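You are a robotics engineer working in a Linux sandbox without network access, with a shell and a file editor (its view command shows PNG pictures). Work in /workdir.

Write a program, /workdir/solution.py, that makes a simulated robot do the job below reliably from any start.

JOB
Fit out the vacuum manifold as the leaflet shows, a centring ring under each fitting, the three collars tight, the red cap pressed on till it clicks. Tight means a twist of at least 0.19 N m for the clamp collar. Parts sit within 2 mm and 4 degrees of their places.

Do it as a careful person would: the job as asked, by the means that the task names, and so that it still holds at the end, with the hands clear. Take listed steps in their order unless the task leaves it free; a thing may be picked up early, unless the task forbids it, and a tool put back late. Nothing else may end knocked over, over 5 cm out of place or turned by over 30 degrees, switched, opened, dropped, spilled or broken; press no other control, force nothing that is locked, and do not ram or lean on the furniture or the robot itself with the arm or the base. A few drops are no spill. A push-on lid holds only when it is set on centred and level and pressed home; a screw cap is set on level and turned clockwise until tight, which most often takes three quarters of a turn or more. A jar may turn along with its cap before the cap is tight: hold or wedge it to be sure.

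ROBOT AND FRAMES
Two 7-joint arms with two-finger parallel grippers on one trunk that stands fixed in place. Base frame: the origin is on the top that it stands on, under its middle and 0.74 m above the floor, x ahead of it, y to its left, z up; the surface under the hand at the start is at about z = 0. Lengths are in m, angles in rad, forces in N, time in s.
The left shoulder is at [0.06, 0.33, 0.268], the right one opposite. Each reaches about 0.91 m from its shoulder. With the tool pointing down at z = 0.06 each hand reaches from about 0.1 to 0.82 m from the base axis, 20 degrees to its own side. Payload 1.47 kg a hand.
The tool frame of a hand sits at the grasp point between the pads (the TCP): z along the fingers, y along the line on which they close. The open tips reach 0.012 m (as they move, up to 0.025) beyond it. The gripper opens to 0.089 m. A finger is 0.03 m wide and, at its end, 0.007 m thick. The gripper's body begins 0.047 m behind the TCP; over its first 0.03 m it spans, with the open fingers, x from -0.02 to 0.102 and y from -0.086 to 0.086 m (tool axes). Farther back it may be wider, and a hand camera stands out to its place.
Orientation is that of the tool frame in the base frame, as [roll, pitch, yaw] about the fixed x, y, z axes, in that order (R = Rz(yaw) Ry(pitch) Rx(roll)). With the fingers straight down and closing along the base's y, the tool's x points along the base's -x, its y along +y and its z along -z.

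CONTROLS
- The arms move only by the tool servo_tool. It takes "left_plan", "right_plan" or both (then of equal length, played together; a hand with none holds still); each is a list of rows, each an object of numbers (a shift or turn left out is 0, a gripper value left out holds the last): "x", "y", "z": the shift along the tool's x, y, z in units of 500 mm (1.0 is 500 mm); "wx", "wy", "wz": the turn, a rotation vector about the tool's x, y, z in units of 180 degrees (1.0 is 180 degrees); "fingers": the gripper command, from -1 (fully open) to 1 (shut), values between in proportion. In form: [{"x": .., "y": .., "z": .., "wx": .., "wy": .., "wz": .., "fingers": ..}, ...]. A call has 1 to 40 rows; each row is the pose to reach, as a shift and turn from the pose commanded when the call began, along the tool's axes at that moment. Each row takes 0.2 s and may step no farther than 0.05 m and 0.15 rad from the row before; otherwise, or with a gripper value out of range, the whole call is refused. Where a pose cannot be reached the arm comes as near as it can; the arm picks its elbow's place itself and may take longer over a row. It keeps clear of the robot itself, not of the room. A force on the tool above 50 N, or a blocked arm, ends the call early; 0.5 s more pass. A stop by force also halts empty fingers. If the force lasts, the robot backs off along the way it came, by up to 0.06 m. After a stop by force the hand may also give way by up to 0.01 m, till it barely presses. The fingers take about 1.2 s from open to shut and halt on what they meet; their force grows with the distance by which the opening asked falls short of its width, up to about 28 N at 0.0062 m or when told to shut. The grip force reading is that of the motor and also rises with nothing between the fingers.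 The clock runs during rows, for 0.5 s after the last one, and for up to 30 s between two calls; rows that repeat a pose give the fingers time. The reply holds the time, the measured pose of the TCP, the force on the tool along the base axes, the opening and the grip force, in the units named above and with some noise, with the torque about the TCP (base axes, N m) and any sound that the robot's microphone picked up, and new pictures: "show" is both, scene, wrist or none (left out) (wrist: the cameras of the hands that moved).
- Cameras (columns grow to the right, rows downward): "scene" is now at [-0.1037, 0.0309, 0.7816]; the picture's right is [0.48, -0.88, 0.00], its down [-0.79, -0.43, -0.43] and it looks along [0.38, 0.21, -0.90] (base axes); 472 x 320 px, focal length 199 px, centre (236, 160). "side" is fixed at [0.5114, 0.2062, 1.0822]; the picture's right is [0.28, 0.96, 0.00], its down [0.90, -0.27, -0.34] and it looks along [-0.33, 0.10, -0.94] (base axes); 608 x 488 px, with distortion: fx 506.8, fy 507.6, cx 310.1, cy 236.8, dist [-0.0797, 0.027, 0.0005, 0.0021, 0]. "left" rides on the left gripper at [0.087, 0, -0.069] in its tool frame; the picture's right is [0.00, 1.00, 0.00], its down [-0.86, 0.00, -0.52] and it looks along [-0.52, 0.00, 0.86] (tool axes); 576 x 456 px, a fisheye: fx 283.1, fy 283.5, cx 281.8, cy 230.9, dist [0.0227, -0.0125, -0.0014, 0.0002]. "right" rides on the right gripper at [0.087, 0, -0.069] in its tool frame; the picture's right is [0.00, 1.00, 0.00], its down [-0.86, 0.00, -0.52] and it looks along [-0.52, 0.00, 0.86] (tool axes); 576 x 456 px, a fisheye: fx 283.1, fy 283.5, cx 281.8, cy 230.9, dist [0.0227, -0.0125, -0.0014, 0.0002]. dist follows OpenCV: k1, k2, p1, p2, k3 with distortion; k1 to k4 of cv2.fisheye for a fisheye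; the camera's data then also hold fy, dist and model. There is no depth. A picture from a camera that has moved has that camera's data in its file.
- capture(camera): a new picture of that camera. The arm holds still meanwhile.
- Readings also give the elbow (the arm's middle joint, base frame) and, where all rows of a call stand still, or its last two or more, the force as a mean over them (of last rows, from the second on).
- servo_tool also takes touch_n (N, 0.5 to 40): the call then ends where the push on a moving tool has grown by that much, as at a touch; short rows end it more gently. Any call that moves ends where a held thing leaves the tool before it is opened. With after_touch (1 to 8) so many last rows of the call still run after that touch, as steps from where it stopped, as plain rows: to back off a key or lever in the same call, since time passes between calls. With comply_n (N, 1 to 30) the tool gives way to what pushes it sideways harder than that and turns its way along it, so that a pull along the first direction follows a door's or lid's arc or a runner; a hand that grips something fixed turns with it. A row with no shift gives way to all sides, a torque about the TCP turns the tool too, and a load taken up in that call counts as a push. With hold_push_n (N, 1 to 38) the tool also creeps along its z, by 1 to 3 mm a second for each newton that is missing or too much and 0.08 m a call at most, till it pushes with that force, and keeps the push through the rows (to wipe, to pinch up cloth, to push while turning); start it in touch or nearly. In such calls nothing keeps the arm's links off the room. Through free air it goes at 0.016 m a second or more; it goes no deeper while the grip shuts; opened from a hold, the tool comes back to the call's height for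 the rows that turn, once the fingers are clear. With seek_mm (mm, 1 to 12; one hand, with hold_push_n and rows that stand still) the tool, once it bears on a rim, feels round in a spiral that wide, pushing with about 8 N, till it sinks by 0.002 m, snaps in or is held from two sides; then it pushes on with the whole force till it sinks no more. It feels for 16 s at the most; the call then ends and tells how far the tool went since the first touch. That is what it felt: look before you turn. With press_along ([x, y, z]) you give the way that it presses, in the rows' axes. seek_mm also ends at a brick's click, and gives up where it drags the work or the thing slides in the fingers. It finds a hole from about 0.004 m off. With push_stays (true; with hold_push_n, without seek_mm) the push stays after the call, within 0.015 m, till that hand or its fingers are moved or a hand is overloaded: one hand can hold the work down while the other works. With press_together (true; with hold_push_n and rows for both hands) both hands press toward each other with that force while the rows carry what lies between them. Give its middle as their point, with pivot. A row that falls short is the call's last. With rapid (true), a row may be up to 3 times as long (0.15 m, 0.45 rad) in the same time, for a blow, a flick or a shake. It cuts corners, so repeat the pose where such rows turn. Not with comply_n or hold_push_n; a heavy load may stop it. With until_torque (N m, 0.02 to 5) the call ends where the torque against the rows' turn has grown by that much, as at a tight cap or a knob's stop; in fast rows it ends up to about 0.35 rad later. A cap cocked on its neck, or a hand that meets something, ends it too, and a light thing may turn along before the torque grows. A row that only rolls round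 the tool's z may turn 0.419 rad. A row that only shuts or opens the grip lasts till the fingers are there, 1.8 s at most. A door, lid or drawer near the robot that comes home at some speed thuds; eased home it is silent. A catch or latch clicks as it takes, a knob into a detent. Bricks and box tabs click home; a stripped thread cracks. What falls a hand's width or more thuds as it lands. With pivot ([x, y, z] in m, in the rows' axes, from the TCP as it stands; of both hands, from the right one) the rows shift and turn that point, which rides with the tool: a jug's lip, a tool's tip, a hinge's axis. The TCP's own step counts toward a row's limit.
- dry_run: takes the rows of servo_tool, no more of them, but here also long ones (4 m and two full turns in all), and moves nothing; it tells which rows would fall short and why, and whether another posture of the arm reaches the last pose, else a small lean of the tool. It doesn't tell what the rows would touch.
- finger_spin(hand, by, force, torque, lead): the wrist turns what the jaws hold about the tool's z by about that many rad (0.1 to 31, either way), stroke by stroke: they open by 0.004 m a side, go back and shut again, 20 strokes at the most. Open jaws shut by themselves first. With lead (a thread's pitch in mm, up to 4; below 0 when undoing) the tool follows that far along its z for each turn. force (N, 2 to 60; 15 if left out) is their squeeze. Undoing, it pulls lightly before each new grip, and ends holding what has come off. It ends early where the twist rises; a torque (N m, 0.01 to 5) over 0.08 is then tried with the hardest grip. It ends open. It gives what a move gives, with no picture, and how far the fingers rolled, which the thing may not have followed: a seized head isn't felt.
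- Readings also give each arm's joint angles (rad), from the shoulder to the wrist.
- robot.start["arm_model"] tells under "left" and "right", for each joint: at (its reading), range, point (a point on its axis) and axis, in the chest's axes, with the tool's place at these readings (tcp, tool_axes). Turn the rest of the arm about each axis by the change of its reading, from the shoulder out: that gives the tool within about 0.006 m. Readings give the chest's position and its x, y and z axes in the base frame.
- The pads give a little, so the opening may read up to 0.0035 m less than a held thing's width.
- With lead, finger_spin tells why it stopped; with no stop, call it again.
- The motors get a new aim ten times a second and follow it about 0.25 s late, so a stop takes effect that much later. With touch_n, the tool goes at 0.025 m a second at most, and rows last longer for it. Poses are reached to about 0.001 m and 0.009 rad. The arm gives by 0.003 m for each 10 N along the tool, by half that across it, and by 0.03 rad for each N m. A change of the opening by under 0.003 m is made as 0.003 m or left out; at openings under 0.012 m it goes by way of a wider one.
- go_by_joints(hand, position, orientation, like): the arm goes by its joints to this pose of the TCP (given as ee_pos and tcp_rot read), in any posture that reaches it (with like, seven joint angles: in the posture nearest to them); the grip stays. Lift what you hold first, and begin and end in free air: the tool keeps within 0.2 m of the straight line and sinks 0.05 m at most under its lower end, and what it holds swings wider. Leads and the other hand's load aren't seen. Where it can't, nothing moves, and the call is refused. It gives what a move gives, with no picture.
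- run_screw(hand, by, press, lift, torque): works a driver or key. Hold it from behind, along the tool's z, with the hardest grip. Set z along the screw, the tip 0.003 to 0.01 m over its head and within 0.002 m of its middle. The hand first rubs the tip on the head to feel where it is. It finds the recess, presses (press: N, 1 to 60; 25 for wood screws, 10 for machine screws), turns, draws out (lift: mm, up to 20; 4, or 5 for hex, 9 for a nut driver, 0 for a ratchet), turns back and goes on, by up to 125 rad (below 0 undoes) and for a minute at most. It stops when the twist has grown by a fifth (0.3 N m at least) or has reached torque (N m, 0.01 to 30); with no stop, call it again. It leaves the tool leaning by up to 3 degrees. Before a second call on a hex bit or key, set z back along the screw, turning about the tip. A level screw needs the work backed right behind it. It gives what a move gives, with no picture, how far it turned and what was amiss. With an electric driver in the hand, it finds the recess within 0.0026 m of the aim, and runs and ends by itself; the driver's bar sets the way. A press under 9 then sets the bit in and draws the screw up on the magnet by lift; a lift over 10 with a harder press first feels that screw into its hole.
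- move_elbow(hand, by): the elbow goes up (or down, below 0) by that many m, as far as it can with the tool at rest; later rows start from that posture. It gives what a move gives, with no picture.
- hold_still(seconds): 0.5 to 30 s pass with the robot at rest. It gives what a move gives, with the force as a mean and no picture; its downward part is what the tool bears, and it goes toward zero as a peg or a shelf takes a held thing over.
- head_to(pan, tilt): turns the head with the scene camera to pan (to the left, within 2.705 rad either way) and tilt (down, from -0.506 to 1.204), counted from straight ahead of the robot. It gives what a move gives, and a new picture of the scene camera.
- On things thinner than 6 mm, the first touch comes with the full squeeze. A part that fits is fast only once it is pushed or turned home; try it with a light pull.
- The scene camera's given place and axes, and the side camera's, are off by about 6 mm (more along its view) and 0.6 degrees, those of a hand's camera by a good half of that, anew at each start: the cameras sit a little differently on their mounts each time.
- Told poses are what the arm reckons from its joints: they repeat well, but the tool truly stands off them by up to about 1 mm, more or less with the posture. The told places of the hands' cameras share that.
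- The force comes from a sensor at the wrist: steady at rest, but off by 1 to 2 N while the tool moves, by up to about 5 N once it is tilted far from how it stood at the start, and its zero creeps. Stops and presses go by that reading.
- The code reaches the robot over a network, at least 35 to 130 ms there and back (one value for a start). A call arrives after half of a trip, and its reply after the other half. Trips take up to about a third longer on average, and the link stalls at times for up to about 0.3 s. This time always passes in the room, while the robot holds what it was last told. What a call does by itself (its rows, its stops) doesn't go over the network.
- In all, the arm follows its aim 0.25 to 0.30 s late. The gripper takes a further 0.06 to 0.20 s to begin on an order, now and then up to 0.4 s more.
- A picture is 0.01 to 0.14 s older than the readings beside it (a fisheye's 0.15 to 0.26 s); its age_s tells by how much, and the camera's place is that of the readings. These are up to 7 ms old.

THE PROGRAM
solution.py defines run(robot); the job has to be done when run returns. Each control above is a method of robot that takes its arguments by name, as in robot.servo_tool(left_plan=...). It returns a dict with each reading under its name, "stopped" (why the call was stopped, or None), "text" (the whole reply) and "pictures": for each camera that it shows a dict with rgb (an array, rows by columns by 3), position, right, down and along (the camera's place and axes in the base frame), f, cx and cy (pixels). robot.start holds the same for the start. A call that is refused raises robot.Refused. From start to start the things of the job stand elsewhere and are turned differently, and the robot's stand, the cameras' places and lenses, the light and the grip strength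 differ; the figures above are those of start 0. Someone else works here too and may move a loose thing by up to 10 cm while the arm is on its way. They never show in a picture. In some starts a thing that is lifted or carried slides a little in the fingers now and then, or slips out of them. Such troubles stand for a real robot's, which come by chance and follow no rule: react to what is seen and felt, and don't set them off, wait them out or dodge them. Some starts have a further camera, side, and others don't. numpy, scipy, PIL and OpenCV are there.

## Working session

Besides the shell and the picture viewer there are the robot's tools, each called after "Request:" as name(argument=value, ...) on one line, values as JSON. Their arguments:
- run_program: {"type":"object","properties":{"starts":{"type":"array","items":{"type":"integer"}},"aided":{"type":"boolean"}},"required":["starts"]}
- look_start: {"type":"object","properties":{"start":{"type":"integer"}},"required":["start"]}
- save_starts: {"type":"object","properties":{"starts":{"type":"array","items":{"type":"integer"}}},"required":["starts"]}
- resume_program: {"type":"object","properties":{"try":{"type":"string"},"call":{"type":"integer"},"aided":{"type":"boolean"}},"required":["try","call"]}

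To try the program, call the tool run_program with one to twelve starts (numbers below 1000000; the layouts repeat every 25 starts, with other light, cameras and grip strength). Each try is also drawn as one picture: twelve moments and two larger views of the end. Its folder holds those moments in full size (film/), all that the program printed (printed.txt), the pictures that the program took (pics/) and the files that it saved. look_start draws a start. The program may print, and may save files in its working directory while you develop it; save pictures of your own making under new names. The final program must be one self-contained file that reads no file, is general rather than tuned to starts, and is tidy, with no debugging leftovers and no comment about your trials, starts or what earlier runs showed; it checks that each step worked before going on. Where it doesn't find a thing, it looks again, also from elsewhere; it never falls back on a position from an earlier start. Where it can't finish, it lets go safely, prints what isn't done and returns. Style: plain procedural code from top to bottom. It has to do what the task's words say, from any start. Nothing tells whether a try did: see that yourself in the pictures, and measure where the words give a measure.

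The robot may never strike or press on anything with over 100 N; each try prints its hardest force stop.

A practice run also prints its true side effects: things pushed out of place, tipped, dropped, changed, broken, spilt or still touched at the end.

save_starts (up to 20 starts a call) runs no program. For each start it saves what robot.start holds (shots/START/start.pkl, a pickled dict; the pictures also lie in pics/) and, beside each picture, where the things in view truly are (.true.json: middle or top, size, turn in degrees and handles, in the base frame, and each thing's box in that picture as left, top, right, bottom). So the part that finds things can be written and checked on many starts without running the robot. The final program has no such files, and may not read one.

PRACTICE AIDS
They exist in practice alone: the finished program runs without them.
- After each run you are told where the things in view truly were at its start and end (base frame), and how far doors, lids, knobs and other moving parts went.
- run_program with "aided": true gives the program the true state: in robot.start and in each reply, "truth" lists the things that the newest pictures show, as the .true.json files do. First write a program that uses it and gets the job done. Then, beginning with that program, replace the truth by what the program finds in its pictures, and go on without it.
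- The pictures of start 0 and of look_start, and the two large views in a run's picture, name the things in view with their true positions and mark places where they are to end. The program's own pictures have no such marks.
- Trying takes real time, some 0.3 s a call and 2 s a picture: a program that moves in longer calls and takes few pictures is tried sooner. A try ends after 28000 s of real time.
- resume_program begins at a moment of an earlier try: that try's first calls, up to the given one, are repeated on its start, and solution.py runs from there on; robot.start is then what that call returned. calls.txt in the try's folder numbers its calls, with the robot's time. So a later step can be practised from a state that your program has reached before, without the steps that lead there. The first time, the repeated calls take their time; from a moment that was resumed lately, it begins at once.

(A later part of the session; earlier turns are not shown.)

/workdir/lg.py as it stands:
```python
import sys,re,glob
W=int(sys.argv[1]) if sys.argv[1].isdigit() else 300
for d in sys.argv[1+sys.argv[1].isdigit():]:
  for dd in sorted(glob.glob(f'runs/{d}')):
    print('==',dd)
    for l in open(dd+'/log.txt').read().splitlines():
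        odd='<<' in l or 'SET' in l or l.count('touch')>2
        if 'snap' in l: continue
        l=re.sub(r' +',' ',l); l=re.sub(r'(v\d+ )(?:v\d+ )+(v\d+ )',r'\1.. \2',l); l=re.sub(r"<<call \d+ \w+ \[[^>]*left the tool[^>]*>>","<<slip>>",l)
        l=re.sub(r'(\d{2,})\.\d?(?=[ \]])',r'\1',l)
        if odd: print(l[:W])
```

Request:
run_program(starts=[310,311,312,313,314,315,316,318,320,321,322,323])

```text
start 310: the program ran to its end; ended at 1332 s after 724 calls; force stops 1, the hardest at 50 N; side effects: none; picture: runs/041_start310/film.png
truly, at the start (base frame, m): centring ring middle [0.096, 0.131, 0.021], turned -85.0 degrees; gauge head middle [0.333, 0.257, 0.035], turned -15.0 degrees; centring ring middle [0.102, 0.061, 0.021], turned -85.0 degrees; vent valve middle [0.23, 0.108, 0.028], turned 156.0 degrees; centring ring middle [0.108, -0.008, 0.021], turned -85.0 degrees; hose nozzle middle [-0.018, 0.119, 0.027], turned -96.0 degrees; clamp collar middle [0.351, -0.259, 0.011], turned 84.0 degrees; clamp collar middle [0.223, -0.41, 0.011], turned -175.0 degrees; clamp collar middle [0.045, -0.469, 0.011], turned -85.0 degrees; dust cap middle [0.357, -0.189, 0.012], turned 174.0 degrees; leaflet middle [0.55, -0.116, 0.133], turned -107.0 degrees
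truly, at the end (base frame, m): centring ring middle [0.203, -0.151, 0.076], turned -167.0 degrees; gauge head middle [0.202, -0.06, 0.113], turned -44.0 degrees; centring ring middle [0.202, -0.06, 0.076], turned -3.0 degrees; vent valve middle [0.203, -0.15, 0.106], turned 111.0 degrees; centring ring middle [0.203, -0.24, 0.076], turned -87.0 degrees; hose nozzle middle [0.203, -0.24, 0.105], turned -81.0 degrees; clamp collar middle [0.203, -0.06, 0.078], turned 156.0 degrees; clamp collar middle [0.203, -0.15, 0.078], turned -179.0 degrees; clamp collar middle [0.203, -0.24, 0.078], turned 67.0 degrees; dust cap middle [0.203, -0.24, 0.126], turned 159.0 degrees
Setback: the fingers did not get the ring.
Setback: the ring slipped out of the fingers.
Setback: the fingers did not get the ring.
Setback: the fingers did not get the ring.
Setback: no hand gets at the ring.
Setback: the gauge is not between the fingers.
The manifold is fitted out.

start 311: the program ran to its end; ended at 989 s after 543 calls; force stops 0; side effects: none; picture: runs/041_start311/film.png
truly, at the start (base frame, m): centring ring middle [0.484, 0.462, 0.021], turned -127.0 degrees; gauge head middle [0.546, 0.303, 0.035], turned -41.0 degrees; centring ring middle [0.442, 0.407, 0.021], turned -127.0 degrees; vent valve middle [0.34, 0.182, 0.028], turned -7.0 degrees; centring ring middle [0.4, 0.351, 0.021], turned -127.0 degrees; hose nozzle middle [0.24, 0.346, 0.027], turned 174.0 degrees; clamp collar middle [0.091, 0.223, 0.011], turned 132.0 degrees; clamp collar middle [0.137, -0.026, 0.011], turned 137.0 degrees; clamp collar middle [0.453, 0.141, 0.011], turned -89.0 degrees; dust cap middle [0.231, -0.06, 0.012], turned 77.0 degrees; leaflet middle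 [0.518, -0.021, 0.133], turned -136.0 degrees; ring stand middle [0.442, 0.407, 0.011], turned -127.0 degrees
truly, at the end (base frame, m): centring ring middle [0.186, 0.111, 0.076], turned 53.0 degrees; gauge head middle [0.313, 0.238, 0.113], turned -41.0 degrees; centring ring middle [0.25, 0.175, 0.076], turned 170.0 degrees; vent valve middle [0.25, 0.174, 0.106], turned -81.0 degrees; centring ring middle [0.313, 0.238, 0.076], turned -141.0 degrees; hose nozzle middle [0.186, 0.11, 0.105], turned 143.0 degrees; clamp collar middle [0.25, 0.175, 0.078], turned -66.0 degrees; clamp collar middle [0.186, 0.111, 0.078], turned -155.0 degrees; clamp collar middle [0.313, 0.238, 0.078], turned -13.0 degrees; dust cap middle [0.186, 0.11, 0.126], turned 123.0 degrees
Setback: the ring slipped out of the fingers.
The manifold is fitted out.

start 312: the program ran to its end; ended at 1229 s after 697 calls; force stops 0; side effects: none; picture: runs/041_start312/film.png
truly, at the start (base frame, m): centring ring middle [0.441, 0.494, 0.021], turned -139.0 degrees; gauge head middle [0.416, 0.133, 0.035], turned -53.0 degrees; centring ring middle [0.387, 0.448, 0.021], turned -139.0 degrees; vent valve middle [0.537, 0.321, 0.028], turned 143.0 degrees; centring ring middle [0.334, 0.402, 0.021], turned -139.0 degrees; hose nozzle middle [0.338, 0.155, 0.027], turned 81.0 degrees; clamp collar middle [0.08, -0.098, 0.011], turned 101.0 degrees; clamp collar middle [-0.136, 0.056, 0.011], turned -175.0 degrees; clamp collar middle [0.136, 0.021, 0.011], turned 28.0 degrees; dust cap middle [0.105, 0.212, 0.012], turned 40.0 degrees; leaflet middle [0.505, 0.001, 0.133], turned -136.0 degrees; ring stand middle [0.387, 0.448, 0.011], turned -139.0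 degrees
truly, at the end (base frame, m): centring ring middle [0.186, 0.111, 0.076], turned 105.0 degrees; gauge head middle [0.314, 0.238, 0.113], turned -38.0 degrees; centring ring middle [0.25, 0.174, 0.076], turned 179.0 degrees; vent valve middle [0.25, 0.174, 0.106], turned 83.0 degrees; centring ring middle [0.313, 0.238, 0.076], turned -172.0 degrees; hose nozzle middle [0.186, 0.11, 0.105], turned -156.0 degrees; clamp collar middle [0.25, 0.175, 0.078], turned 37.0 degrees; clamp collar middle [0.186, 0.111, 0.078], turned -31.0 degrees; clamp collar middle [0.313, 0.238, 0.078], turned 30.0 degrees; dust cap middle [0.186, 0.11, 0.126], turned -110.0 degrees
Setback: the ring does not go down on its seat.
Setback: the collar slipped out of the fingers.
Setback: the left arm stopped (left hand): the held thing left the tool; the commanded pose is now the measured one.
The manifold is fitted out.

start 313: the program ran to its end; ended at 1024 s after 578 calls; force stops 0; side effects: none; picture: runs/041_start313/film.png
truly, at the start (base frame, m): centring ring middle [0.465, 0.5, 0.021], turned -136.0 degrees; gauge head middle [0.584, 0.54, 0.035], turned -153.0 degrees; centring ring middle [0.414, 0.452, 0.021], turned -136.0 degrees; vent valve middle [0.231, 0.419, 0.028], turned 153.0 degrees; centring ring middle [0.364, 0.403, 0.021], turned -136.0 degrees; hose nozzle middle [0.455, 0.356, 0.027], turned 82.0 degrees; clamp collar middle [0.151, -0.089, 0.011], turned -61.0 degrees; clamp collar middle [-0.089, 0.106, 0.011], turned -78.0 degrees; clamp collar middle [0.18, 0.065, 0.011], turned -171.0 degrees; dust cap middle [0.233, 0.154, 0.012], turned 37.0 degrees; leaflet middle [0.597, 0.045, 0.133], turned -144.0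 degrees; ring stand middle [0.414, 0.452, 0.011], turned -136.0 degrees
truly, at the end (base frame, m): centring ring middle [0.186, 0.181, 0.076], turned 118.0 degrees; gauge head middle [0.314, 0.31, 0.113], turned 175.0 degrees; centring ring middle [0.25, 0.245, 0.076], turned 132.0 degrees; vent valve middle [0.25, 0.245, 0.106], turned 95.0 degrees; centring ring middle [0.314, 0.31, 0.076], turned -138.0 degrees; hose nozzle middle [0.186, 0.181, 0.105], turned 7.0 degrees; clamp collar middle [0.25, 0.245, 0.078], turned 39.0 degrees; clamp collar middle [0.186, 0.182, 0.078], turned 67.0 degrees; clamp collar middle [0.313, 0.309, 0.078], turned 130.0 degrees; dust cap middle [0.186, 0.181, 0.126], turned 127.0 degrees
Setback: the collar slipped out of the fingers.
The manifold is fitted out.

start 314: the program ran to its end; ended at 1157 s after 627 calls; force stops 0; side effects: none; picture: runs/041_start314/film.png
truly, at the start (base frame, m): centring ring middle [0.463, 0.43, 0.021], turned -134.0 degrees; gauge head middle [0.443, 0.116, 0.035], turned -101.0 degrees; centring ring middle [0.414, 0.379, 0.021], turned -134.0 degrees; vent valve middle [0.266, 0.381, 0.028], turned 128.0 degrees; centring ring middle [0.366, 0.329, 0.021], turned -134.0 degrees; hose nozzle middle [0.389, 0.199, 0.027], turned -71.0 degrees; clamp collar middle [0.068, -0.189, 0.011], turned 105.0 degrees; clamp collar middle [0.161, 0.263, 0.011], turned 116.0 degrees; clamp collar middle [0.303, -0.019, 0.011], turned -75.0 degrees; dust cap middle [0.259, 0.109, 0.012], turned -52.0 degrees; leaflet middle [0.517, -0.092, 0.133], turned -140.0 degrees; ring stand middle [0.414, 0.379, 0.011], turned -134.0 degrees
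truly, at the end (base frame, m): centring ring middle [0.186, 0.111, 0.076], turned 164.0 degrees; gauge head middle [0.313, 0.239, 0.113], turned 58.0 degrees; centring ring middle [0.249, 0.175, 0.076], turned 135.0 degrees; vent valve middle [0.249, 0.175, 0.106], turned 53.0 degrees; centring ring middle [0.313, 0.239, 0.076], turned -179.0 degrees; hose nozzle middle [0.186, 0.111, 0.105], turned 19.0 degrees; clamp collar middle [0.186, 0.111, 0.078], turned 23.0 degrees; clamp collar middle [0.313, 0.238, 0.078], turned 115.0 degrees; clamp collar middle [0.25, 0.175, 0.078], turned -50.0 degrees; dust cap middle [0.186, 0.111, 0.126], turned 8.0 degrees
Setback: the gauge slipped out of the fingers.
Setback: the gauge slipped out of the fingers.
The manifold is fitted out.

start 315: the program ran to its end; ended at 1003 s after 560 calls; force stops 0; side effects: none; picture: runs/041_start315/film.png
truly, at the start (base frame, m): centring ring middle [0.453, 0.492, 0.021], turned -122.0 degrees; gauge head middle [0.255, 0.073, 0.035], turned 90.0 degrees; centring ring middle [0.417, 0.432, 0.021], turned -122.0 degrees; vent valve middle [0.174, 0.281, 0.028], turned 160.0 degrees; centring ring middle [0.38, 0.373, 0.021], turned -122.0 degrees; hose nozzle middle [0.278, 0.347, 0.027], turned -10.0 degrees; clamp collar middle [0.141, 0.202, 0.011], turned 43.0 degrees; clamp collar middle [-0.118, -0.048, 0.011], turned 67.0 degrees; clamp collar middle [0.271, -0.106, 0.011], turned -23.0 degrees; dust cap middle [0.079, 0.013, 0.012], turned 157.0 degrees; leaflet middle [0.546, 0.07, 0.133], turned -138.0 degrees; ring stand middle [0.417, 0.432, 0.011], turned -122.0 degrees
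truly, at the end (base frame, m): centring ring middle [0.186, 0.111, 0.076], turned -167.0 degrees; gauge head middle [0.314, 0.238, 0.113], turned 104.0 degrees; centring ring middle [0.25, 0.175, 0.076], turned -150.0 degrees; vent valve middle [0.25, 0.175, 0.106], turned -95.0 degrees; centring ring middle [0.314, 0.238, 0.076], turned -121.0 degrees; hose nozzle middle [0.187, 0.111, 0.105], turned -40.0 degrees; clamp collar middle [0.313, 0.238, 0.078], turned -21.0 degrees; clamp collar middle [0.186, 0.111, 0.078], turned -58.0 degrees; clamp collar middle [0.25, 0.175, 0.078], turned 32.0 degrees; dust cap middle [0.187, 0.111, 0.126], turned -158.0 degrees
Setback: the cap does not sit right on port 3.
The manifold is fitted out.

start 316: the program ran to its end; ended at 1024 s after 592 calls; force stops 0; side effects: none; picture: runs/041_start316/film.png
truly, at the start (base frame, m): centring ring middle [0.158, 0.58, 0.021], turned -69.0 degrees; gauge head middle [0.138, 0.218, 0.035], turned -63.0 degrees; centring ring middle [0.183, 0.515, 0.021], turned -69.0 degrees; vent valve middle [0.412, 0.393, 0.028], turned 173.0 degrees; centring ring middle [0.208, 0.45, 0.021], turned -69.0 degrees; hose nozzle middle [0.311, 0.261, 0.027], turned 166.0 degrees; clamp collar middle [0.259, -0.196, 0.011], turned -162.0 degrees; clamp collar middle [0.336, 0.149, 0.011], turned 93.0 degrees; clamp collar middle [0.19, -0.032, 0.011], turned 36.0 degrees; dust cap middle [0.144, 0.101, 0.012], turned 139.0 degrees; leaflet middle [0.552, 0.076, 0.133], turned -89.0 degrees; ring stand middle [0.183, 0.515, 0.011], turned -69.0 degrees
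truly, at the end (base frame, m): centring ring middle [0.253, 0.11, 0.076], turned 135.0 degrees; gauge head middle [0.254, 0.29, 0.113], turned -17.0 degrees; centring ring middle [0.253, 0.2, 0.076], turned -100.0 degrees; vent valve middle [0.253, 0.2, 0.106], turned 105.0 degrees; centring ring middle [0.253, 0.29, 0.076], turned 158.0 degrees; hose nozzle middle [0.253, 0.109, 0.105], turned 107.0 degrees; clamp collar middle [0.253, 0.11, 0.078], turned -123.0 degrees; clamp collar middle [0.253, 0.29, 0.078], turned 180.0 degrees; clamp collar middle [0.253, 0.2, 0.078], turned 16.0 degrees; dust cap middle [0.253, 0.109, 0.126], turned 109.0 degrees
The manifold is fitted out.

start 318: the program ran to its end; ended at 1149 s after 646 calls; force stops 0; side effects: none; picture: runs/041_start318/film.png
truly, at the start (base frame, m): centring ring middle [0.225, 0.45, 0.021], turned -97.0 degrees; gauge head middle [0.085, 0.0, 0.035], turned 170.0 degrees; centring ring middle [0.216, 0.381, 0.021], turned -97.0 degrees; vent valve middle [0.302, 0.185, 0.028], turned 16.0 degrees; centring ring middle [0.208, 0.311, 0.021], turned -97.0 degrees; hose nozzle middle [0.111, 0.181, 0.027], turned 162.0 degrees; clamp collar middle [0.298, -0.264, 0.011], turned -38.0 degrees; clamp collar middle [0.223, -0.138, 0.011], turned -178.0 degrees; clamp collar middle [0.205, -0.223, 0.011], turned -94.0 degrees; dust cap middle [0.278, 0.041, 0.012], turned -81.0 degrees; leaflet middle [0.496, 0.183, 0.133], turned -87.0 degrees; scrap tray middle [0.203, 0.95, 0.015], turned -90.0 degrees
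truly, at the end (base frame, m): centring ring middle [0.203, -0.04, 0.076], turned -140.0 degrees; gauge head middle [0.204, 0.14, 0.113], turned 155.0 degrees; centring ring middle [0.203, 0.05, 0.076], turned 63.0 degrees; vent valve middle [0.202, 0.05, 0.106], turned 16.0 degrees; centring ring middle [0.203, 0.14, 0.076], turned -84.0 degrees; hose nozzle middle [0.203, -0.041, 0.105], turned 88.0 degrees; clamp collar middle [0.203, -0.04, 0.078], turned -72.0 degrees; clamp collar middle [0.203, 0.14, 0.078], turned -122.0 degrees; clamp collar middle [0.203, 0.05, 0.078], turned -78.0 degrees; dust cap middle [0.203, -0.041, 0.126], turned -36.0 degrees
Setback: the gauge is not between the fingers.
Setback: the gauge is not between the fingers.
Setback: the gauge is not between the fingers.
Setback: the gauge is not between the fingers.
The manifold is fitted out.

start 320: the program ran to its end; ended at 958 s after 519 calls; force stops 0; side effects: none; picture: runs/041_start320/film.png
truly, at the start (base frame, m): centring ring middle [0.549, 0.378, 0.021], turned -130.0 degrees; gauge head middle [0.195, 0.294, 0.035], turned 76.0 degrees; centring ring middle [0.504, 0.325, 0.021], turned -130.0 degrees; vent valve middle [0.291, 0.415, 0.028], turned 89.0 degrees; centring ring middle [0.46, 0.271, 0.021], turned -130.0 degrees; hose nozzle middle [0.509, 0.571, 0.027], turned 118.0 degrees; clamp collar middle [0.2, -0.08, 0.011], turned -115.0 degrees; clamp collar middle [0.133, 0.187, 0.011], turned 61.0 degrees; clamp collar middle [0.385, 0.199, 0.011], turned 112.0 degrees; dust cap middle [0.141, -0.118, 0.012], turned 43.0 degrees; leaflet middle [0.513, -0.038, 0.133], turned -146.0 degrees; ring stand middle [0.504, 0.325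, 0.011], turned -130.0 degrees
truly, at the end (base frame, m): centring ring middle [0.186, 0.111, 0.076], turned 164.0 degrees; gauge head middle [0.313, 0.239, 0.113], turned 90.0 degrees; centring ring middle [0.25, 0.174, 0.076], turned 169.0 degrees; vent valve middle [0.25, 0.174, 0.106], turned 45.0 degrees; centring ring middle [0.313, 0.238, 0.076], turned -128.0 degrees; hose nozzle middle [0.186, 0.111, 0.105], turned 42.0 degrees; clamp collar middle [0.186, 0.111, 0.078], turned -61.0 degrees; clamp collar middle [0.25, 0.175, 0.078], turned 178.0 degrees; clamp collar middle [0.313, 0.238, 0.078], turned -133.0 degrees; dust cap middle [0.186, 0.111, 0.126], turned 74.0 degrees
The manifold is fitted out.

start 321: the program ran to its end; ended at 2513 s after 1101 calls; force stops 0; side effects: none; picture: runs/041_start321/film.png
truly, at the start (base frame, m): centring ring middle [0.256, 0.554, 0.021], turned -93.0 degrees; gauge head middle [0.118, 0.441, 0.035], turned -29.0 degrees; centring ring middle [0.252, 0.484, 0.021], turned -93.0 degrees; vent valve middle [0.011, 0.442, 0.028], turned -5.0 degrees; centring ring middle [0.248, 0.414, 0.021], turned -93.0 degrees; hose nozzle middle [0.455, 0.486, 0.027], turned -138.0 degrees; clamp collar middle [0.364, 0.062, 0.011], turned -35.0 degrees; clamp collar middle [0.417, -0.126, 0.011], turned -13.0 degrees; clamp collar middle [0.14, -0.092, 0.011], turned -133.0 degrees; dust cap middle [0.301, 0.136, 0.012], turned -112.0 degrees; leaflet middle [0.614, 0.197, 0.133], turned -104.0 degrees; ring stand middle [0.252, 0.484, 0.011], turned -93.0 degrees
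truly, at the end (base frame, m): centring ring middle [0.253, 0.109, 0.076], turned -165.0 degrees; gauge head middle [0.253, 0.29, 0.113], turned -83.0 degrees; centring ring middle [0.253, 0.2, 0.076], turned -153.0 degrees; vent valve middle [0.254, 0.2, 0.106], turned -109.0 degrees; centring ring middle [0.253, 0.29, 0.076], turned -111.0 degrees; hose nozzle middle [0.434, 0.451, 0.027], turned 78.0 degrees; clamp collar middle [0.364, 0.062, 0.011], turned -35.0 degrees; clamp collar middle [0.417, -0.126, 0.011], turned -13.0 degrees; clamp collar middle [0.14, -0.092, 0.011], turned -133.0 degrees; dust cap middle [0.301, 0.136, 0.012], turned -112.0 degrees
Setback: the left arm stopped (left hand): the held thing left the tool; the commanded pose is now the measured one.
Setback: the nozzle slipped out of the fingers.
Setback: the nozzle slipped out of the fingers.
Setback: not found: nozzle.
Setback: not found: nozzle.
Setback: not found: nozzle.
Setback: not found: nozzle.
Setback: not found: nozzle.
Giving up: too many tries with the nozzle.
Not done: nozzle on PUMP, collar on GAUGE, collar on VENT, collar on PUMP, cap on PUMP.

start 322: the program ran to its end; ended at 998 s after 546 calls; force stops 0; side effects: none; picture: runs/041_start322/film.png
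truly, at the start (base frame, m): centring ring middle [0.42, 0.548, 0.021], turned -101.0 degrees; gauge head middle [0.465, 0.278, 0.035], turned 119.0 degrees; centring ring middle [0.406, 0.479, 0.021], turned -101.0 degrees; vent valve middle [0.445, 0.181, 0.028], turned 138.0 degrees; centring ring middle [0.392, 0.41, 0.021], turned -101.0 degrees; hose nozzle middle [0.536, 0.363, 0.027], turned -110.0 degrees; clamp collar middle [0.093, -0.069, 0.011], turned 148.0 degrees; clamp collar middle [-0.086, 0.089, 0.011], turned 104.0 degrees; clamp collar middle [0.287, 0.123, 0.011], turned -165.0 degrees; dust cap middle [0.164, -0.108, 0.012], turned 11.0 degrees; leaflet middle [0.513, -0.038, 0.133], turned -119.0 degrees; ring stand middle [0.406, 0.479, 0.011], turned -101.0 degrees
truly, at the end (base frame, m): centring ring middle [0.186, 0.111, 0.076], turned -161.0 degrees; gauge head middle [0.314, 0.238, 0.113], turned 89.0 degrees; centring ring middle [0.25, 0.175, 0.076], turned -161.0 degrees; vent valve middle [0.25, 0.174, 0.106], turned 93.0 degrees; centring ring middle [0.313, 0.238, 0.076], turned -130.0 degrees; hose nozzle middle [0.186, 0.111, 0.105], turned 175.0 degrees; clamp collar middle [0.25, 0.175, 0.078], turned -141.0 degrees; clamp collar middle [0.186, 0.111, 0.078], turned 100.0 degrees; clamp collar middle [0.313, 0.238, 0.078], turned -141.0 degrees; dust cap middle [0.186, 0.111, 0.126], turned 26.0 degrees
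The manifold is fitted out.

start 323: the program ran to its end; ended at 1068 s after 593 calls; force stops 0; side effects: none; picture: runs/041_start323/film.png
truly, at the start (base frame, m): centring ring middle [0.164, 0.605, 0.021], turned -81.0 degrees; gauge head middle [0.321, 0.366, 0.035], turned -111.0 degrees; centring ring middle [0.175, 0.536, 0.021], turned -81.0 degrees; vent valve middle [0.344, 0.212, 0.028], turned 127.0 degrees; centring ring middle [0.185, 0.467, 0.021], turned -81.0 degrees; hose nozzle middle [0.265, 0.659, 0.027], turned 5.0 degrees; clamp collar middle [0.418, 0.011, 0.011], turned 87.0 degrees; clamp collar middle [0.065, 0.196, 0.011], turned 133.0 degrees; clamp collar middle [0.315, 0.138, 0.011], turned -7.0 degrees; dust cap middle [0.053, -0.175, 0.012], turned 120.0 degrees; leaflet middle [0.578, 0.153, 0.133], turned -85.0 degrees; ring stand middle [0.175, 0.536, 0.011], turned -81.0 degrees
truly, at the end (base frame, m): centring ring middle [0.253, 0.11, 0.076], turned 173.0 degrees; gauge head middle [0.253, 0.289, 0.113], turned -149.0 degrees; centring ring middle [0.253, 0.2, 0.076], turned 171.0 degrees; vent valve middle [0.254, 0.201, 0.106], turned 141.0 degrees; centring ring middle [0.253, 0.289, 0.076], turned -126.0 degrees; hose nozzle middle [0.253, 0.11, 0.105], turned -11.0 degrees; clamp collar middle [0.253, 0.11, 0.078], turned 141.0 degrees; clamp collar middle [0.253, 0.2, 0.078], turned -140.0 degrees; clamp collar middle [0.253, 0.29, 0.078], turned 41.0 degrees; dust cap middle [0.253, 0.11, 0.126], turned 150.0 degrees
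Setback: the gauge slipped out of the fingers.
Setback: the valve is not between the fingers.
Setback: the collar slipped out of the fingers.
The manifold is fitted out.
```

View /workdir/runs/041_start321/film.png

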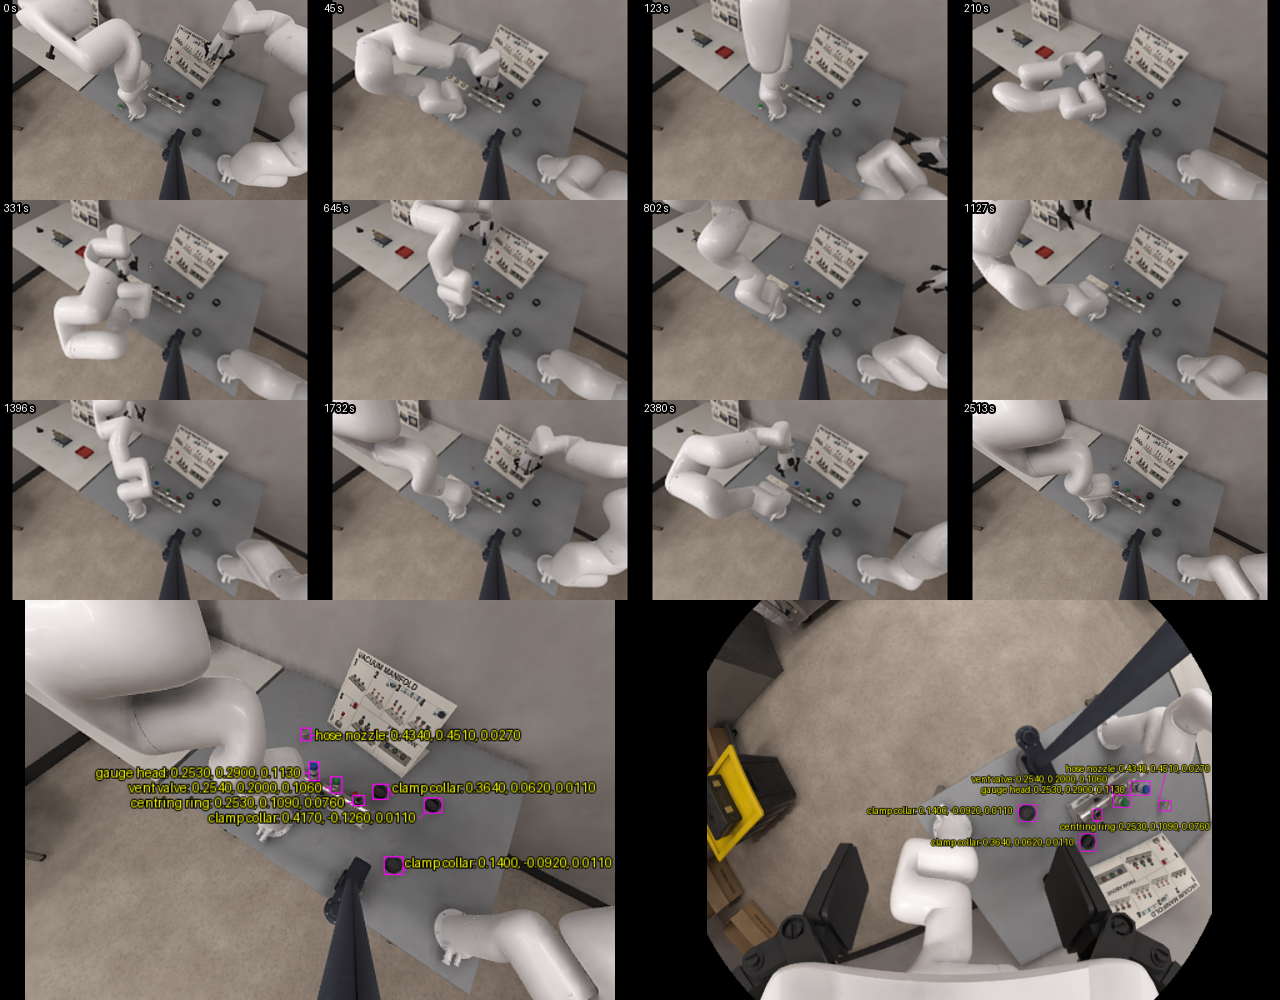

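```bash
cd /workdir && ls runs/041_start321 && ls runs/041_start321/pics | wc -l && ls src && wc -l src/* && cat lg.py | head -50
```

```text
calls.txt
film
film.png
pics
printed.txt
solution.py
510
__pycache__
a_kin.py
b_move.py
c_see.py
d_parts.py
e_room.py
f_find.py
g_plan.py
h_hand.py
i_finish.py
j_run.py
      0 src/__pycache__
    308 src/a_kin.py
     82 src/b_move.py
    204 src/c_see.py
    234 src/d_parts.py
    188 src/e_room.py
    249 src/f_find.py
    229 src/g_plan.py
    256 src/h_hand.py
    114 src/i_finish.py
     80 src/j_run.py
   1944 totalwc: src/__pycache__: Is a directory
```

```bash
cd /workdir && cat src/c_see.py src/d_parts.py
```

```text
# ---------------------------------------------------------------- pictures

PITCH = 0.09
BORE_Z = 0.070
LEAFLET = np.array([[-0.21, 0, 0], [0.21, 0, 0], [0.21, 0.139, 0.263], [-0.21, 0.139, 0.263]])


def as_view(picture, error=np.zeros(6)):
    """A picture with its camera's data, corrected by the error of the camera's mount."""
    left, _, right = np.linalg.svd(np.array([picture[name] for name in ("right", "down", "along")]).T)
    view = SimpleNamespace(
        told=(np.array(picture["position"], float), left @ right), dist=picture.get("dist"),
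        focal=np.array([picture["f"], picture.get("fy", picture["f"])]), middle=np.array([picture["cx"], picture["cy"]]))
    rgb = cv2.GaussianBlur(np.asarray(picture["rgb"], np.float32), (0, 0), 0.7) + 12
    view.colour = np.log(rgb)
    view.grey = view.colour.mean(2)
    slope = cv2.Sobel(rgb, -1, 1, 0, scale=1 / 8) + 1j * cv2.Sobel(rgb, -1, 0, 1, scale=1 / 8)
    strength = np.sqrt((np.abs(slope) ** 2).mean(2)) + 1e-3
    weakest = 0.03 * cv2.blur(rgb.mean(2), (9, 9))
    edges = (slope ** 2).mean(2) / strength / (cv2.dilate(strength, np.ones((5, 5))) + weakest)
    view.edges = np.dstack([edges.real, edges.imag]).astype(np.float32)
    view.soft_edges = cv2.GaussianBlur(view.edges, (0, 0), 1.5)
    return remounted(view, error)


def remounted(view, error):
    place, axes = view.told
    view.place, view.axes = place + axes @ error[:3], axes @ from_rotvec(error[3:])
    return view


def lens_curve(view, angle):
    return np.polyval(np.append(view.dist[::-1], 1), angle ** 2)


def project(view, points):
    local = (points - view.place) @ view.axes
    if view.dist is None:
        return view.middle + view.focal * local[..., :2] / np.maximum(local[..., 2:], 1e-3)
    off_axis = norm(local[..., :2])[..., None] + 1e-12
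    angle = np.minimum(np.arctan2(off_axis, local[..., 2:]), 1.5)
    return view.middle + view.focal * local[..., :2] * angle * lens_curve(view, angle) / off_axis


def rays(view, pixels):
    flat = (pixels - view.middle) / view.focal
    if view.dist is None:
        return unit(np.concatenate([flat, np.ones_like(flat[..., :1])], -1)) @ view.axes.T
    angle = bent = norm(flat)[..., None]
    for _ in range(5):
        angle = bent / lens_curve(view, angle)
    return np.concatenate([unit(flat) * np.sin(angle), np.cos(angle)], -1) @ view.axes.T


def sample(image, pixels):
    flat = np.ascontiguousarray(pixels, np.float32).reshape(-1, 2)
    padded = np.resize(flat, (len(flat) // 1024 + 1, 1024, 2))
    values = cv2.remap(image, padded, None, cv2.INTER_LINEAR, borderMode=cv2.BORDER_REPLICATE)
    return values.reshape((-1,) + image.shape[2:])[:len(flat)].reshape(pixels.shape[:-1] + image.shape[2:])


def depth_rays(view):
    height, width = view.grey.shape
    return rays(view, np.stack(np.meshgrid(np.arange(1, width, 3), np.arange(1, height, 3)), -1)).astype(np.float32)


def depth_map(view, centres, radii):
    """How far the camera sees before it meets one of these balls, for every third pixel."""
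    ways = depth_rays(view)
    offsets = (centres - view.place).astype(np.float32)
    apart = norm(offsets) > radii + 0.012
    offsets, radii = offsets[apart], radii[apart].astype(np.float32)
    along = ways @ offsets.T
    met = (along > 0) & (dot(offsets, offsets) - along ** 2 < radii ** 2)
    depth = np.where(met, along - radii / 2, 9).min(-1)
    if view.dist is not None:
        depth[(ways @ view.axes[:, 2] < 0.58) | (ways @ view.axes[:, 1] > 0.55)] = 0
    return depth


def in_sight(view, points):
    """Whether points lie in the picture with nothing of the robot before them."""
    pixels = project(view, points)
    inside = ((pixels > 3) & (pixels < np.array(view.grey.shape[::-1]) - 4)).all(-1)
    cells = np.where(inside[..., None], pixels // 3, 0).astype(int)
    return inside & (view.depth[cells[..., 1], cells[..., 0]] > norm(points - view.place))


def trunk_balls():
    rows = [(*point, radius) for a, b, radius in MAST[:3]
            for point in np.linspace(a, b, 2 + int(norm(np.subtract(b, a)) / 0.015))]
    rows = [row for row in rows if row[2] < 0.55] + [(0, 0, 0.01, 0.05)]
    rows += [(x, y, 0.098, 0.016) for x in np.arange(-0.07, 0.07, 0.015) for y in (-0.016, 0, 0.016)]
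    for x, y, _ in SHOULDER.values():
        rows += [(x, y, z, 0.05) for z in np.arange(0.03, 0.27, 0.025)] + [(x, y, 0, 0.064), (x - 0.07, y, 0.03, 0.028)]
    return np.array(rows)


def robot_balls(job):
    """Centres and radii of balls that cover the robot as it stands."""
    trunk = trunk_balls()
    arms = [body_balls(hand, reading(job, hand, "joint angles"), reading(job, hand, "width")) for hand in HANDS]
    return np.vstack([trunk[:, :3]] + [arm[0][0] for arm in arms]), np.concatenate([trunk[:, 3]] + [arm[1] for arm in arms])


def look(job, camera):
    if camera in HANDS:
        order(job, "hold_still", seconds=0.5)
    view = as_view(order(job, "capture", camera=camera)["pictures"][camera], job.mount_error[camera])
    view.depth = depth_map(view, *robot_balls(job))
    return view


def level_grid(centre, reach, step):
    line = np.arange(-reach, reach + step / 2, step)
    return np.stack(np.meshgrid(centre[0] + line, centre[1] + line, 0.0, indexing="ij"), -1)[:, :, 0]


def ring_mean(layer, inner, outer, step):
    """Mean of a map over an annulus round each of its cells."""
    distance = norm(level_grid((0, 0), step * np.ceil(outer / step), step))
    kernel = np.clip((outer - distance) / step + 0.5, 0, 1) * np.clip((distance - inner) / step + 0.5 + (inner == 0), 0, 1)
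    return cv2.filter2D(layer.astype(np.float32), -1, (kernel / kernel.sum()).astype(np.float32))


def peaks(layer, apart, count):
    """Cells of the highest local maxima of a map."""
    cells = np.argwhere((layer == ndimage.maximum_filter(layer, apart)) & (layer > 0))
    return tuple(cells[np.argsort(-layer[tuple(cells.T)])[:count]].T)


def placed(points, frames_xy_yaw):
    """Points of a thing that stands on the table, for each (x, y, yaw) of it."""
    poses = np.asarray(frames_xy_yaw, float)
    return points @ np.swapaxes(rot_z(poses[..., 2]), -1, -2) + (poses * [1, 1, 0])[..., None, :]


def step_across(view, poses, inner, outer):
    """How much brighter a picture is at some points of a thing than at their partners just outside."""
    inner, outer = placed(inner, poses), placed(outer, poses)
    step = sample(view.grey, project(view, inner)) - sample(view.grey, project(view, outer))
    return np.clip(step, -0.25, 0.25) * 4 * (in_sight(view, inner) & in_sight(view, outer))


def find_manifold(view):
    """(x, y, yaw) of the middle port with x towards PUMP and the labels towards -y, and how sure that is."""
    step = 0.002
    grid = level_grid((0.25, 0), 0.6, step) + BORE_Z * UP
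    layer = sample(view.grey, project(view, grid))
    bores = (ring_mean(layer, 0.013, 0.019, step) - ring_mean(layer, 0, 0.008, step)) * in_sight(view, grid)
    cells = peaks(bores, 9, 150)
    spots, darkness = grid[cells], np.minimum(bores[cells], 0.6)
    label = np.array([(x, y, 0.006) for x in np.linspace(-0.12, 0.12, 17) for y in (-0.0315, -0.0505)])
    beside = label + np.tile([[0, 0.009, 0], [0, -0.009, 0]], (17, 1))
    best = (0.0, None)
    for a, c in np.argwhere(np.abs(norm(spots[:, None] - spots) - 2 * PITCH) < 0.01):
        b = norm(spots - (spots[a] + spots[c]) / 2).argmin()
        if norm(spots[b] - (spots[a] + spots[c]) / 2) < 0.006:
            along = spots[c] - spots[a]
            pose = np.append(spots[[a, b, c], :2].mean(0), np.arctan2(along[1], along[0]))
            shifts = np.linspace(-0.006, 0.006, 5)[:, None] * [-np.sin(pose[2]), np.cos(pose[2]), 0]
            score = darkness[[a, b, c]].min() + step_across(view, pose + shifts, label, beside).mean(-1).max()
            best = max(best, (score, pose), key=lambda found: found[0])
    return best


def find_leaflet(views, manifold):
    """(x, y, yaw) of the middle of the leaflet's foot, and how sure that is."""
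    rim = np.concatenate([np.linspace(LEAFLET[k - 1], LEAFLET[k], 12)[1:-1] for k in range(4)])
    inward = np.repeat([np.cross(np.cross(LEAFLET[1] - LEAFLET[0], LEAFLET[3] - LEAFLET[0]), LEAFLET[k] - LEAFLET[k - 1])
                        for k in range(4)], 10, 0)
    best = np.append(placed(np.array([[0, 0.25, 0]]), manifold)[0, :2], manifold[2])
    for reach, step, swing, turns in ((0.45, 0.015, 0.7, 19), (0.02, 0.004, 0.08, 9)):
        spots = level_grid(best, reach, step).reshape(-1, 3)
        spots = spots[np.abs(((spots - manifold * [1, 1, 0]) @ rot_z(manifold[2]))[:, 1] - 0.25) < 0.2]
        poses = (spots[:, None] + (best[2] + np.linspace(-swing, swing, turns))[:, None] * UP).reshape(-1, 3)
        offset = unit(inward) * (0.004 + step / 2)
        scores = np.mean([step_across(view, poses, rim + offset, rim - offset).mean(-1) for view in views], 0)
        best = poses[scores.argmax()]
    return scores.max(), best


def hidden_by(view, balls, before=0.0):
    """The same view, with what lies behind some balls (x, y, z, radius), or just before them, out of sight."""
    depth = np.minimum(view.depth, depth_map(view, balls[:, :3], balls[:, 3]) - before)
    return SimpleNamespace(**{**vars(view), "depth": depth})


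def mask_furniture(job, view):
    """Let the leaflet and the manifold with its parts hide what lies behind them, as the robot does."""
    pipe = [(x, 0, 0.036) for x in np.arange(-0.12, 0.121, 0.012)] + [(x, 0, 0.056) for x in (-PITCH, 0, PITCH)]
    balls = [(*centre, 0.021) for centre in placed(np.array(pipe), job.manifold)]
    balls += [(*part.foot + (top - radius / 3) * UP, radius) for part in job.parts if part.port is not None
              for radius, top in SHAPES[part.kind].steps]
    view = hidden_by(view, np.array(balls))
    corner, across, _, up = placed(LEAFLET, job.leaflet)
    face = np.linalg.inv(np.array([across - corner, up - corner, unit(np.cross(across - corner, up - corner))]))
    eye, ways = (view.place - corner) @ face, depth_rays(view) @ face
    reach = -eye[2] / (ways[..., 2] + 1e-9)
    met = (reach > 0) & (np.abs(eye[:2] + reach[..., None] * ways[..., :2] - 0.5) < 0.54).all(-1)
    view.depth = np.where(met, np.minimum(view.depth, reach - 0.03), view.depth)
    return view


# ---------------------------------------------------------------- the parts

def round_shape(section, rims, walls):
    """A turned part, from millimetres: its half section (r, z), its rims (r, z, rounding) and walls (r, z, z)."""
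    solid = np.zeros((320, 120), np.uint8)
    cv2.fillPoly(solid, [np.round(4 * np.array(section)).astype(np.int32)], 1)
    solid = cv2.erode(solid, np.ones((3, 3)), borderType=cv2.BORDER_REPLICATE)
    radius, height = np.max(section, 0) / 1000
    steps = [(r / 1000, z / 1000) for r, z in section if not any(p >= r and q >= z and (p, q) != (r, z) for p, q in section)]
    return SimpleNamespace(solid=solid > 0, rims=np.array(rims) / 1000, walls=np.reshape(walls, (-1, 3)) / 1000,
                           radius=radius, height=height, steps=steps, section=np.array(section) / 1000)


FLANGE = [(0, 0), (20, 0), (20, 5), (12, 5)]
FLANGE_RIMS = [(20, 0.5, 0), (20, 5, 0), (13.3, 0, 0)]
RING = [(10.5, 0), (13, 0), (13, 3.5), (16.3, 3.5), (17.5, 5), (16.3, 6.5), (13, 6.5), (13, 10), (10.5, 10)]
SHAPES = {
    "port": round_shape([(0, 0), (20.5, 0), (20.5, 4), (14, 4), (14, 0)], [(10.3, 0, 0)], []),
    "ring": round_shape(RING, [(15, 5.1, 2.7), (13, 9.7, 0), (10.4, 9.7, 0)], []),
    "tipped ring": round_shape(RING, [(15.6, 5, 2), (15.6, 5, -2), (13.3, 3.3, 0), (13.3, 6.7, 0)], []),
    "gauge": round_shape(FLANGE + [(12, 20), (15, 21), (15, 66), (13.5, 69), (0, 69)],
                         FLANGE_RIMS + [(14.7, 21, 0), (13.5, 69, 0)], [(15, 22, 65)]),
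    "valve": round_shape(FLANGE + [(12, 37), (13.3, 38), (13.3, 53), (12.2, 55), (0, 55)],
                         FLANGE_RIMS + [(13.2, 38, 0), (12.2, 55, 0)], [(13.3, 39, 53)]),
    "nozzle": round_shape(FLANGE + [(12, 26), (6.3, 31), (6.1, 54.3), (0, 54.3)],
                          FLANGE_RIMS + [(12, 26, 0), (6.5, 30.5, 0), (6.1, 54.3, 0)], [(12, 8, 25), (6.5, 32, 52)]),
    "collar": round_shape([(21, 0), (26.7, 0), (26.7, 22), (16.3, 22), (16.3, 15), (21, 15)],
                          [(26.8, 0.7, 0), (26.6, 21.8, 0), (16.3, 21.5, 0), (21, 0.3, 0), (16.3, 15.3, 0)], [(26.7, 2, 21)]),
    "cap": round_shape([(0, 0), (10.5, 0), (10.5, 21.5), (5, 23), (0, 23)],
                       [(10.5, 0.5, 0), (10.3, 21.5, 0), (7.4, 0, 0)], [(10.5, 2, 21)]),
    "clamped nozzle": round_shape([(0, 0), (26.7, 0), (26.7, 11), (12, 11), (12, 26), (6.3, 31), (6.1, 54.3), (0, 54.3)],
                                  [(26.6, 10.8, 0), (12, 26, 0), (6.5, 30.5, 0), (6.1, 54.3, 0)],
                                  [(12, 12, 25), (6.5, 32, 52)])}
# What gives a part away: weights of red, green and blue (or edges), its height, and annuli (from, to, weight).
DARK = (-1 / 3, -1 / 3, -1 / 3)
CLUES = {"ring": (DARK, 0.005, [(0.0135, 0.0175, 1), (0.021, 0.026, -0.5), (0, 0.012, -0.5)]),
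         "gauge": ((-0.5, -0.5, 1), 0.062, [(0, 0.012, 1), (0.034, 0.042, -1)]),
         "valve": ((-0.5, 1, -0.5), 0.05, [(0, 0.011, 1), (0.028, 0.036, -1)]),
         "nozzle": (None, 0.008, [(0, 0.022, 2), (0.036, 0.046, -2)]),
         "collar": (DARK, 0.014, [(0.016, 0.024, 1), (0.036, 0.042, -1)]),
         "cap": ((1, -0.5, -0.5), 0.015, [(0, 0.008, 1), (0.02, 0.028, -1)])}
LEAST_COLOUR = {"ring": 0.5, "gauge": 0.1, "valve": 0.1, "collar": 0.35, "cap": 0.4}
YAWS = np.arange(24) * np.pi / 12
CIRCLE = rot_z(YAWS)[:, :, 0]
PEG_Z = 0.016
PEGS = np.array([[-0.07, 0, 0], [0, 0, 0], [0.07, 0, 0]])
# Angles from upright at which a fallen part may come to rest.
TILTS = {"ring": (0, 0.35, 0.7, 1.1, np.pi / 2), "gauge": (0, 1.65, np.pi), "valve": (0, 1.7, np.pi), "nozzle": (0, 1.85),
         "collar": (0, 0.35, np.pi / 2, np.pi - 0.35, np.pi), "cap": (0, np.pi / 2, np.pi)}


def axes_along(axis):
    """Some frame whose z is this axis."""
    first = unit(np.cross([0.6, 0.8, 0.013], axis))
    return np.stack([first, np.cross(axis, first), axis], -1)


def outline(kind, foot, axis, eye):
    """Points, and directions, of the edges that a part shows to an eye."""
    shape, axes = SHAPES["tipped ring" if kind == "ring" and axis[2] < 0.7 else kind], axes_along(axis)
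    eye = (eye - foot) @ axes
    points, tangents = [], []
    for radius, z, rounding in shape.rims:
        out = rot_z(np.linspace(0, 2 * np.pi, int(radius / 0.0003), endpoint=False))[:, :, 0]
        tangents.append(np.cross(UP, out))
        points.append(radius * out + z * UP + rounding * unit(np.cross(tangents[-1], eye - radius * out - z * UP)))
    for radius, low, high in shape.walls:
        heights = np.arange(low, high, 0.0016)[:, None]
        for side in (1, -1) if norm(eye[:2]) > 1.2 * radius else ():
            out = rot_z(np.arctan2(eye[1], eye[0]) + side * np.arccos(radius / norm(eye[:2])))[:, 0]
            points.append(radius * out + heights * UP)
            tangents.append(np.tile(UP, (len(heights), 1)))
    points, tangents = np.concatenate(points), np.concatenate(tangents)
    probes = points[:, None] + unit(eye - points)[:, None] * np.geomspace(0.0015, 0.07, 24)[:, None]
    rows, columns = (probes[..., 2] * 4000).astype(int), (norm(probes[..., :2]) * 4000).astype(int)
    free = ~(shape.solid[np.clip(rows, 0, 319), np.minimum(columns, 119)] & (rows > 1)).any(1)
    return foot + points[free] @ axes.T, tangents[free] @ axes.T


def share_shown(view, kind, foot, axis=UP):
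    return in_sight(view, outline(kind, foot, axis, view.place)[0]).mean()


def edge_match(view, points, tangents, shifts, soft=False):
    """For each shift of an outline, how well the picture's edges run along it; and its length in pixels."""
    pixels = project(view, points + shifts[:, None])
    way = project(view, points + 0.001 * tangents) - project(view, points)
    length = norm(way)
    way = unit(way)
    edges = sample(view.soft_edges if soft else view.edges, pixels)
    along = edges[..., 0] * (way[:, 1] ** 2 - way[:, 0] ** 2) - edges[..., 1] * 2 * way[:, 0] * way[:, 1]
    return along @ length / (1.05 * length.sum() + 1e-6), 1.6 * length.sum()


def fit_outline(view, kind, foot, axis=UP, reach=0.008, ways=np.eye(3)[:2]):
    """Shift a part along two ways till its outline lies on the picture's edges; gives the match and its foot."""
    pixel = norm(foot - view.place) / view.focal[0]
    score = 0.0
    for reach, step in ((reach, pixel), (1.5 * pixel, pixel / 6)):
        points, tangents = outline(kind, foot, axis, view.place)
        seen = in_sight(view, points)
        if seen.mean() < 0.3:
            return 0.0, foot
        shifts = level_grid((0, 0), reach, step)[..., :2].reshape(-1, 2) @ ways
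        scores, _ = edge_match(view, points[seen], tangents[seen], shifts)
        score, foot = scores.max(), foot + shifts[scores.argmax()]
    return score, foot


def weight_of(view, points):
    """How much a picture counts for these points: more from near and from above, nothing where they are hidden."""
    offset = view.place - points
    return in_sight(view, points) * (offset[..., 2] > 0.45 * norm(offset)) * (view.focal[0] / 283 * 0.25 / norm(offset)) ** 2


def clue_map(views, kind, points, step):
    """How much each place of a level grid looks like such a part, over several pictures."""
    mix, _, annuli = CLUES[kind]
    total, weights = np.zeros(points.shape[:2]), np.full(points.shape[:2], 0.03)
    for view in views:
        weight = weight_of(view, points)
        if weight.any():
            layer = sample(norm(view.edges) if mix is None else view.colour @ np.float32(mix), project(view, points))
            free = (weight > 0).astype(np.float32)
            shares = [ring_mean(free, inner, outer, step) for inner, outer, _ in annuli]
            clue = sum(factor * ring_mean(layer * free, inner, outer, step) / (share + 1e-3)
                       for (inner, outer, factor), share in zip(annuli, shares))
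            weight = weight * (shares[0] > 0.5) * (np.min(shares, 0) > 0.3)
            total, weights = total + weight * clue, weights + weight
    return total / weights


def colour_fits(views, kind, foot, axis):
    """Whether pictures show the part's own colour where it is thought to be."""
    mix, height, annuli = CLUES[kind]
    if mix is None:
        return True
    core = foot + (np.mean(annuli[0][:2]) * CIRCLE + height * UP) @ axes_along(axis).T
    inside, outside = (np.mean([np.median(sample(view.colour, project(view, points)) @ mix) for view in views])
                       for points in (core, core.mean(0) + 0.04 * CIRCLE))
    return inside - outside > LEAST_COLOUR[kind]


def confirm(views, kind, foot, axis=UP, reach=0.008):
    """Fit a part in the three pictures that show it best; gives the mean match and its foot."""
    body = foot + np.linspace(0, SHAPES[kind].height, 3)[:, None] * axis
    weights = np.array([weight_of(view, body).mean() for view in views])
    best = [k for k in np.argsort(-weights)[:3] if weights[k] > max(0.1, weights.max() / 3)]
    if not best:
        return 0.0, foot
    scores, feet = zip(*(fit_outline(views[k], kind, foot, axis, reach) for k in best))
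    return np.average(scores, weights=weights[best]), np.average(feet, 0, weights[best] * (np.array(scores) + 1e-3) ** 2)


def rest_height(kind, axis):
    """Height of a part's foot over the surface on which it rests with this axis."""
    radius, z = SHAPES[kind].section.T
    return (radius * norm(axis[:2]) - z * axis[2]).max()


def likely_axes(kind):
    size = max(SHAPES[kind].radius, SHAPES[kind].height / 2)
    axes = []
    for tilt in TILTS[kind]:
        count = 1 + int(2 * np.pi * abs(np.sin(tilt)) * size / 0.006)
        axes += list(rot_z(np.arange(count) * 2 * np.pi / count) @ [np.sin(tilt), 0, np.cos(tilt)])
    return axes


def evidence(view, kind, middle, axis, shifts, soft=False):
    """For each shift of a part, the length of edges in a picture that it explains, less those that are missing."""
    points, tangents = outline(kind, middle - axis * SHAPES[kind].height / 2, axis, view.place)
    seen = np.flatnonzero(in_sight(view, points))[::2 if soft else 1]
    if len(seen) < 10:
        return np.zeros(len(shifts))
    match, length = edge_match(view, points[seen], tangents[seen], shifts, soft)
    return (match - (0.12 if soft else 0.2)) * length


def polish(views, kind, middle, axis):
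    """Move and tip a part till it fits several pictures best; gives the evidence, its middle and its axis."""
    cube = np.array(list(itertools.product((0, -1, 1), repeat=3)))
    size = max(SHAPES[kind].radius, SHAPES[kind].height / 2)
    for step in (0.003, 0.002, 0.002, 0.001, 0.001, 0.001, 0.0005, 0.0005):
        axes = unit(axis + np.array([[0, 0], [1, 0], [-1, 0], [0, 1], [0, -1]]) @ axes_along(axis).T[:2] * step / size)
        scores = np.array([sum(evidence(view, kind, middle, tipped, step * cube, step > 0.001) for view in views)
                           for tipped in axes])
        best = np.unravel_index(scores.argmax(), scores.shape)
        axis, middle = axes[best[0]], middle + step * cube[best[1]]
    return scores.max(), middle, axis


def shows_mouth(view, foot, axis):
    """Whether the cap's dark mouth is seen at the end that is taken for its top."""
    top, circle = foot + SHAPES["cap"].height * axis, CIRCLE @ axes_along(axis).T
    rim, hole = (np.median(sample(view.colour, project(view, top + radius * circle))[:, 0]) for radius in (0.009, 0.003))
    return unit(view.place - top) @ axis > 0.25 and rim - hole > 0.3


def turned_over(kind, foot, axis):
    return foot + SHAPES[kind].height * axis, -axis


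def best_pose(views, kind, starts):
    """The best pose (match, foot, axis) that polishing some (middle, axis) leads to."""
    half = SHAPES[kind].height / 2
    _, middle, axis = max((polish(views, kind, *start) for start in starts), key=lambda found: found[0])
    match = np.mean([fit_outline(view, kind, middle - half * axis, axis, reach=0.001)[0] for view in views])
    wrong_way = kind == "cap" and any(shows_mouth(view, middle - half * axis, axis) for view in views)
    if wrong_way or kind == "ring" and axis[2] < 0:
        axis = -axis
    if abs(axis[2]) > 0.99:
        axis = np.sign(axis[2]) * UP
    return match, middle - half * axis, axis


def pose_in(views, kind, spot, reach):
    """The pose (match, foot, axis) in which a part that has fallen near a spot fits some pictures best."""
    half, trials = SHAPES[kind].height / 2, []
    for axis in likely_axes(kind):
        middle = spot + (rest_height(kind, axis) + half * axis[2]) * UP
        total, normal, moment = 0.0, 0.02 * np.outer(UP, UP), 0.02 * middle[2] * UP
        for view in views:
            shifts = level_grid((0, 0), reach, 2 * norm(middle - view.place) / view.focal[0]).reshape(-1, 3)
            scores = evidence(view, kind, middle, axis, shifts, soft=True)
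            seen_at = middle + shifts[scores.argmax()]
            across = np.eye(3) - np.outer(unit(seen_at - view.place), unit(seen_at - view.place))
            total, normal, moment = total + scores.max(), normal + across, moment + across @ seen_at
        trials.append((total, np.linalg.solve(normal, moment), axis))
    starts = [trial[1:] for trial in sorted(trials, key=lambda trial: -trial[0])[:2 * len(views)]]
    starts += [(middle, -axis) for middle, axis in starts[:2] if kind in ("cap", "collar")]
    return best_pose(views, kind, starts)
```

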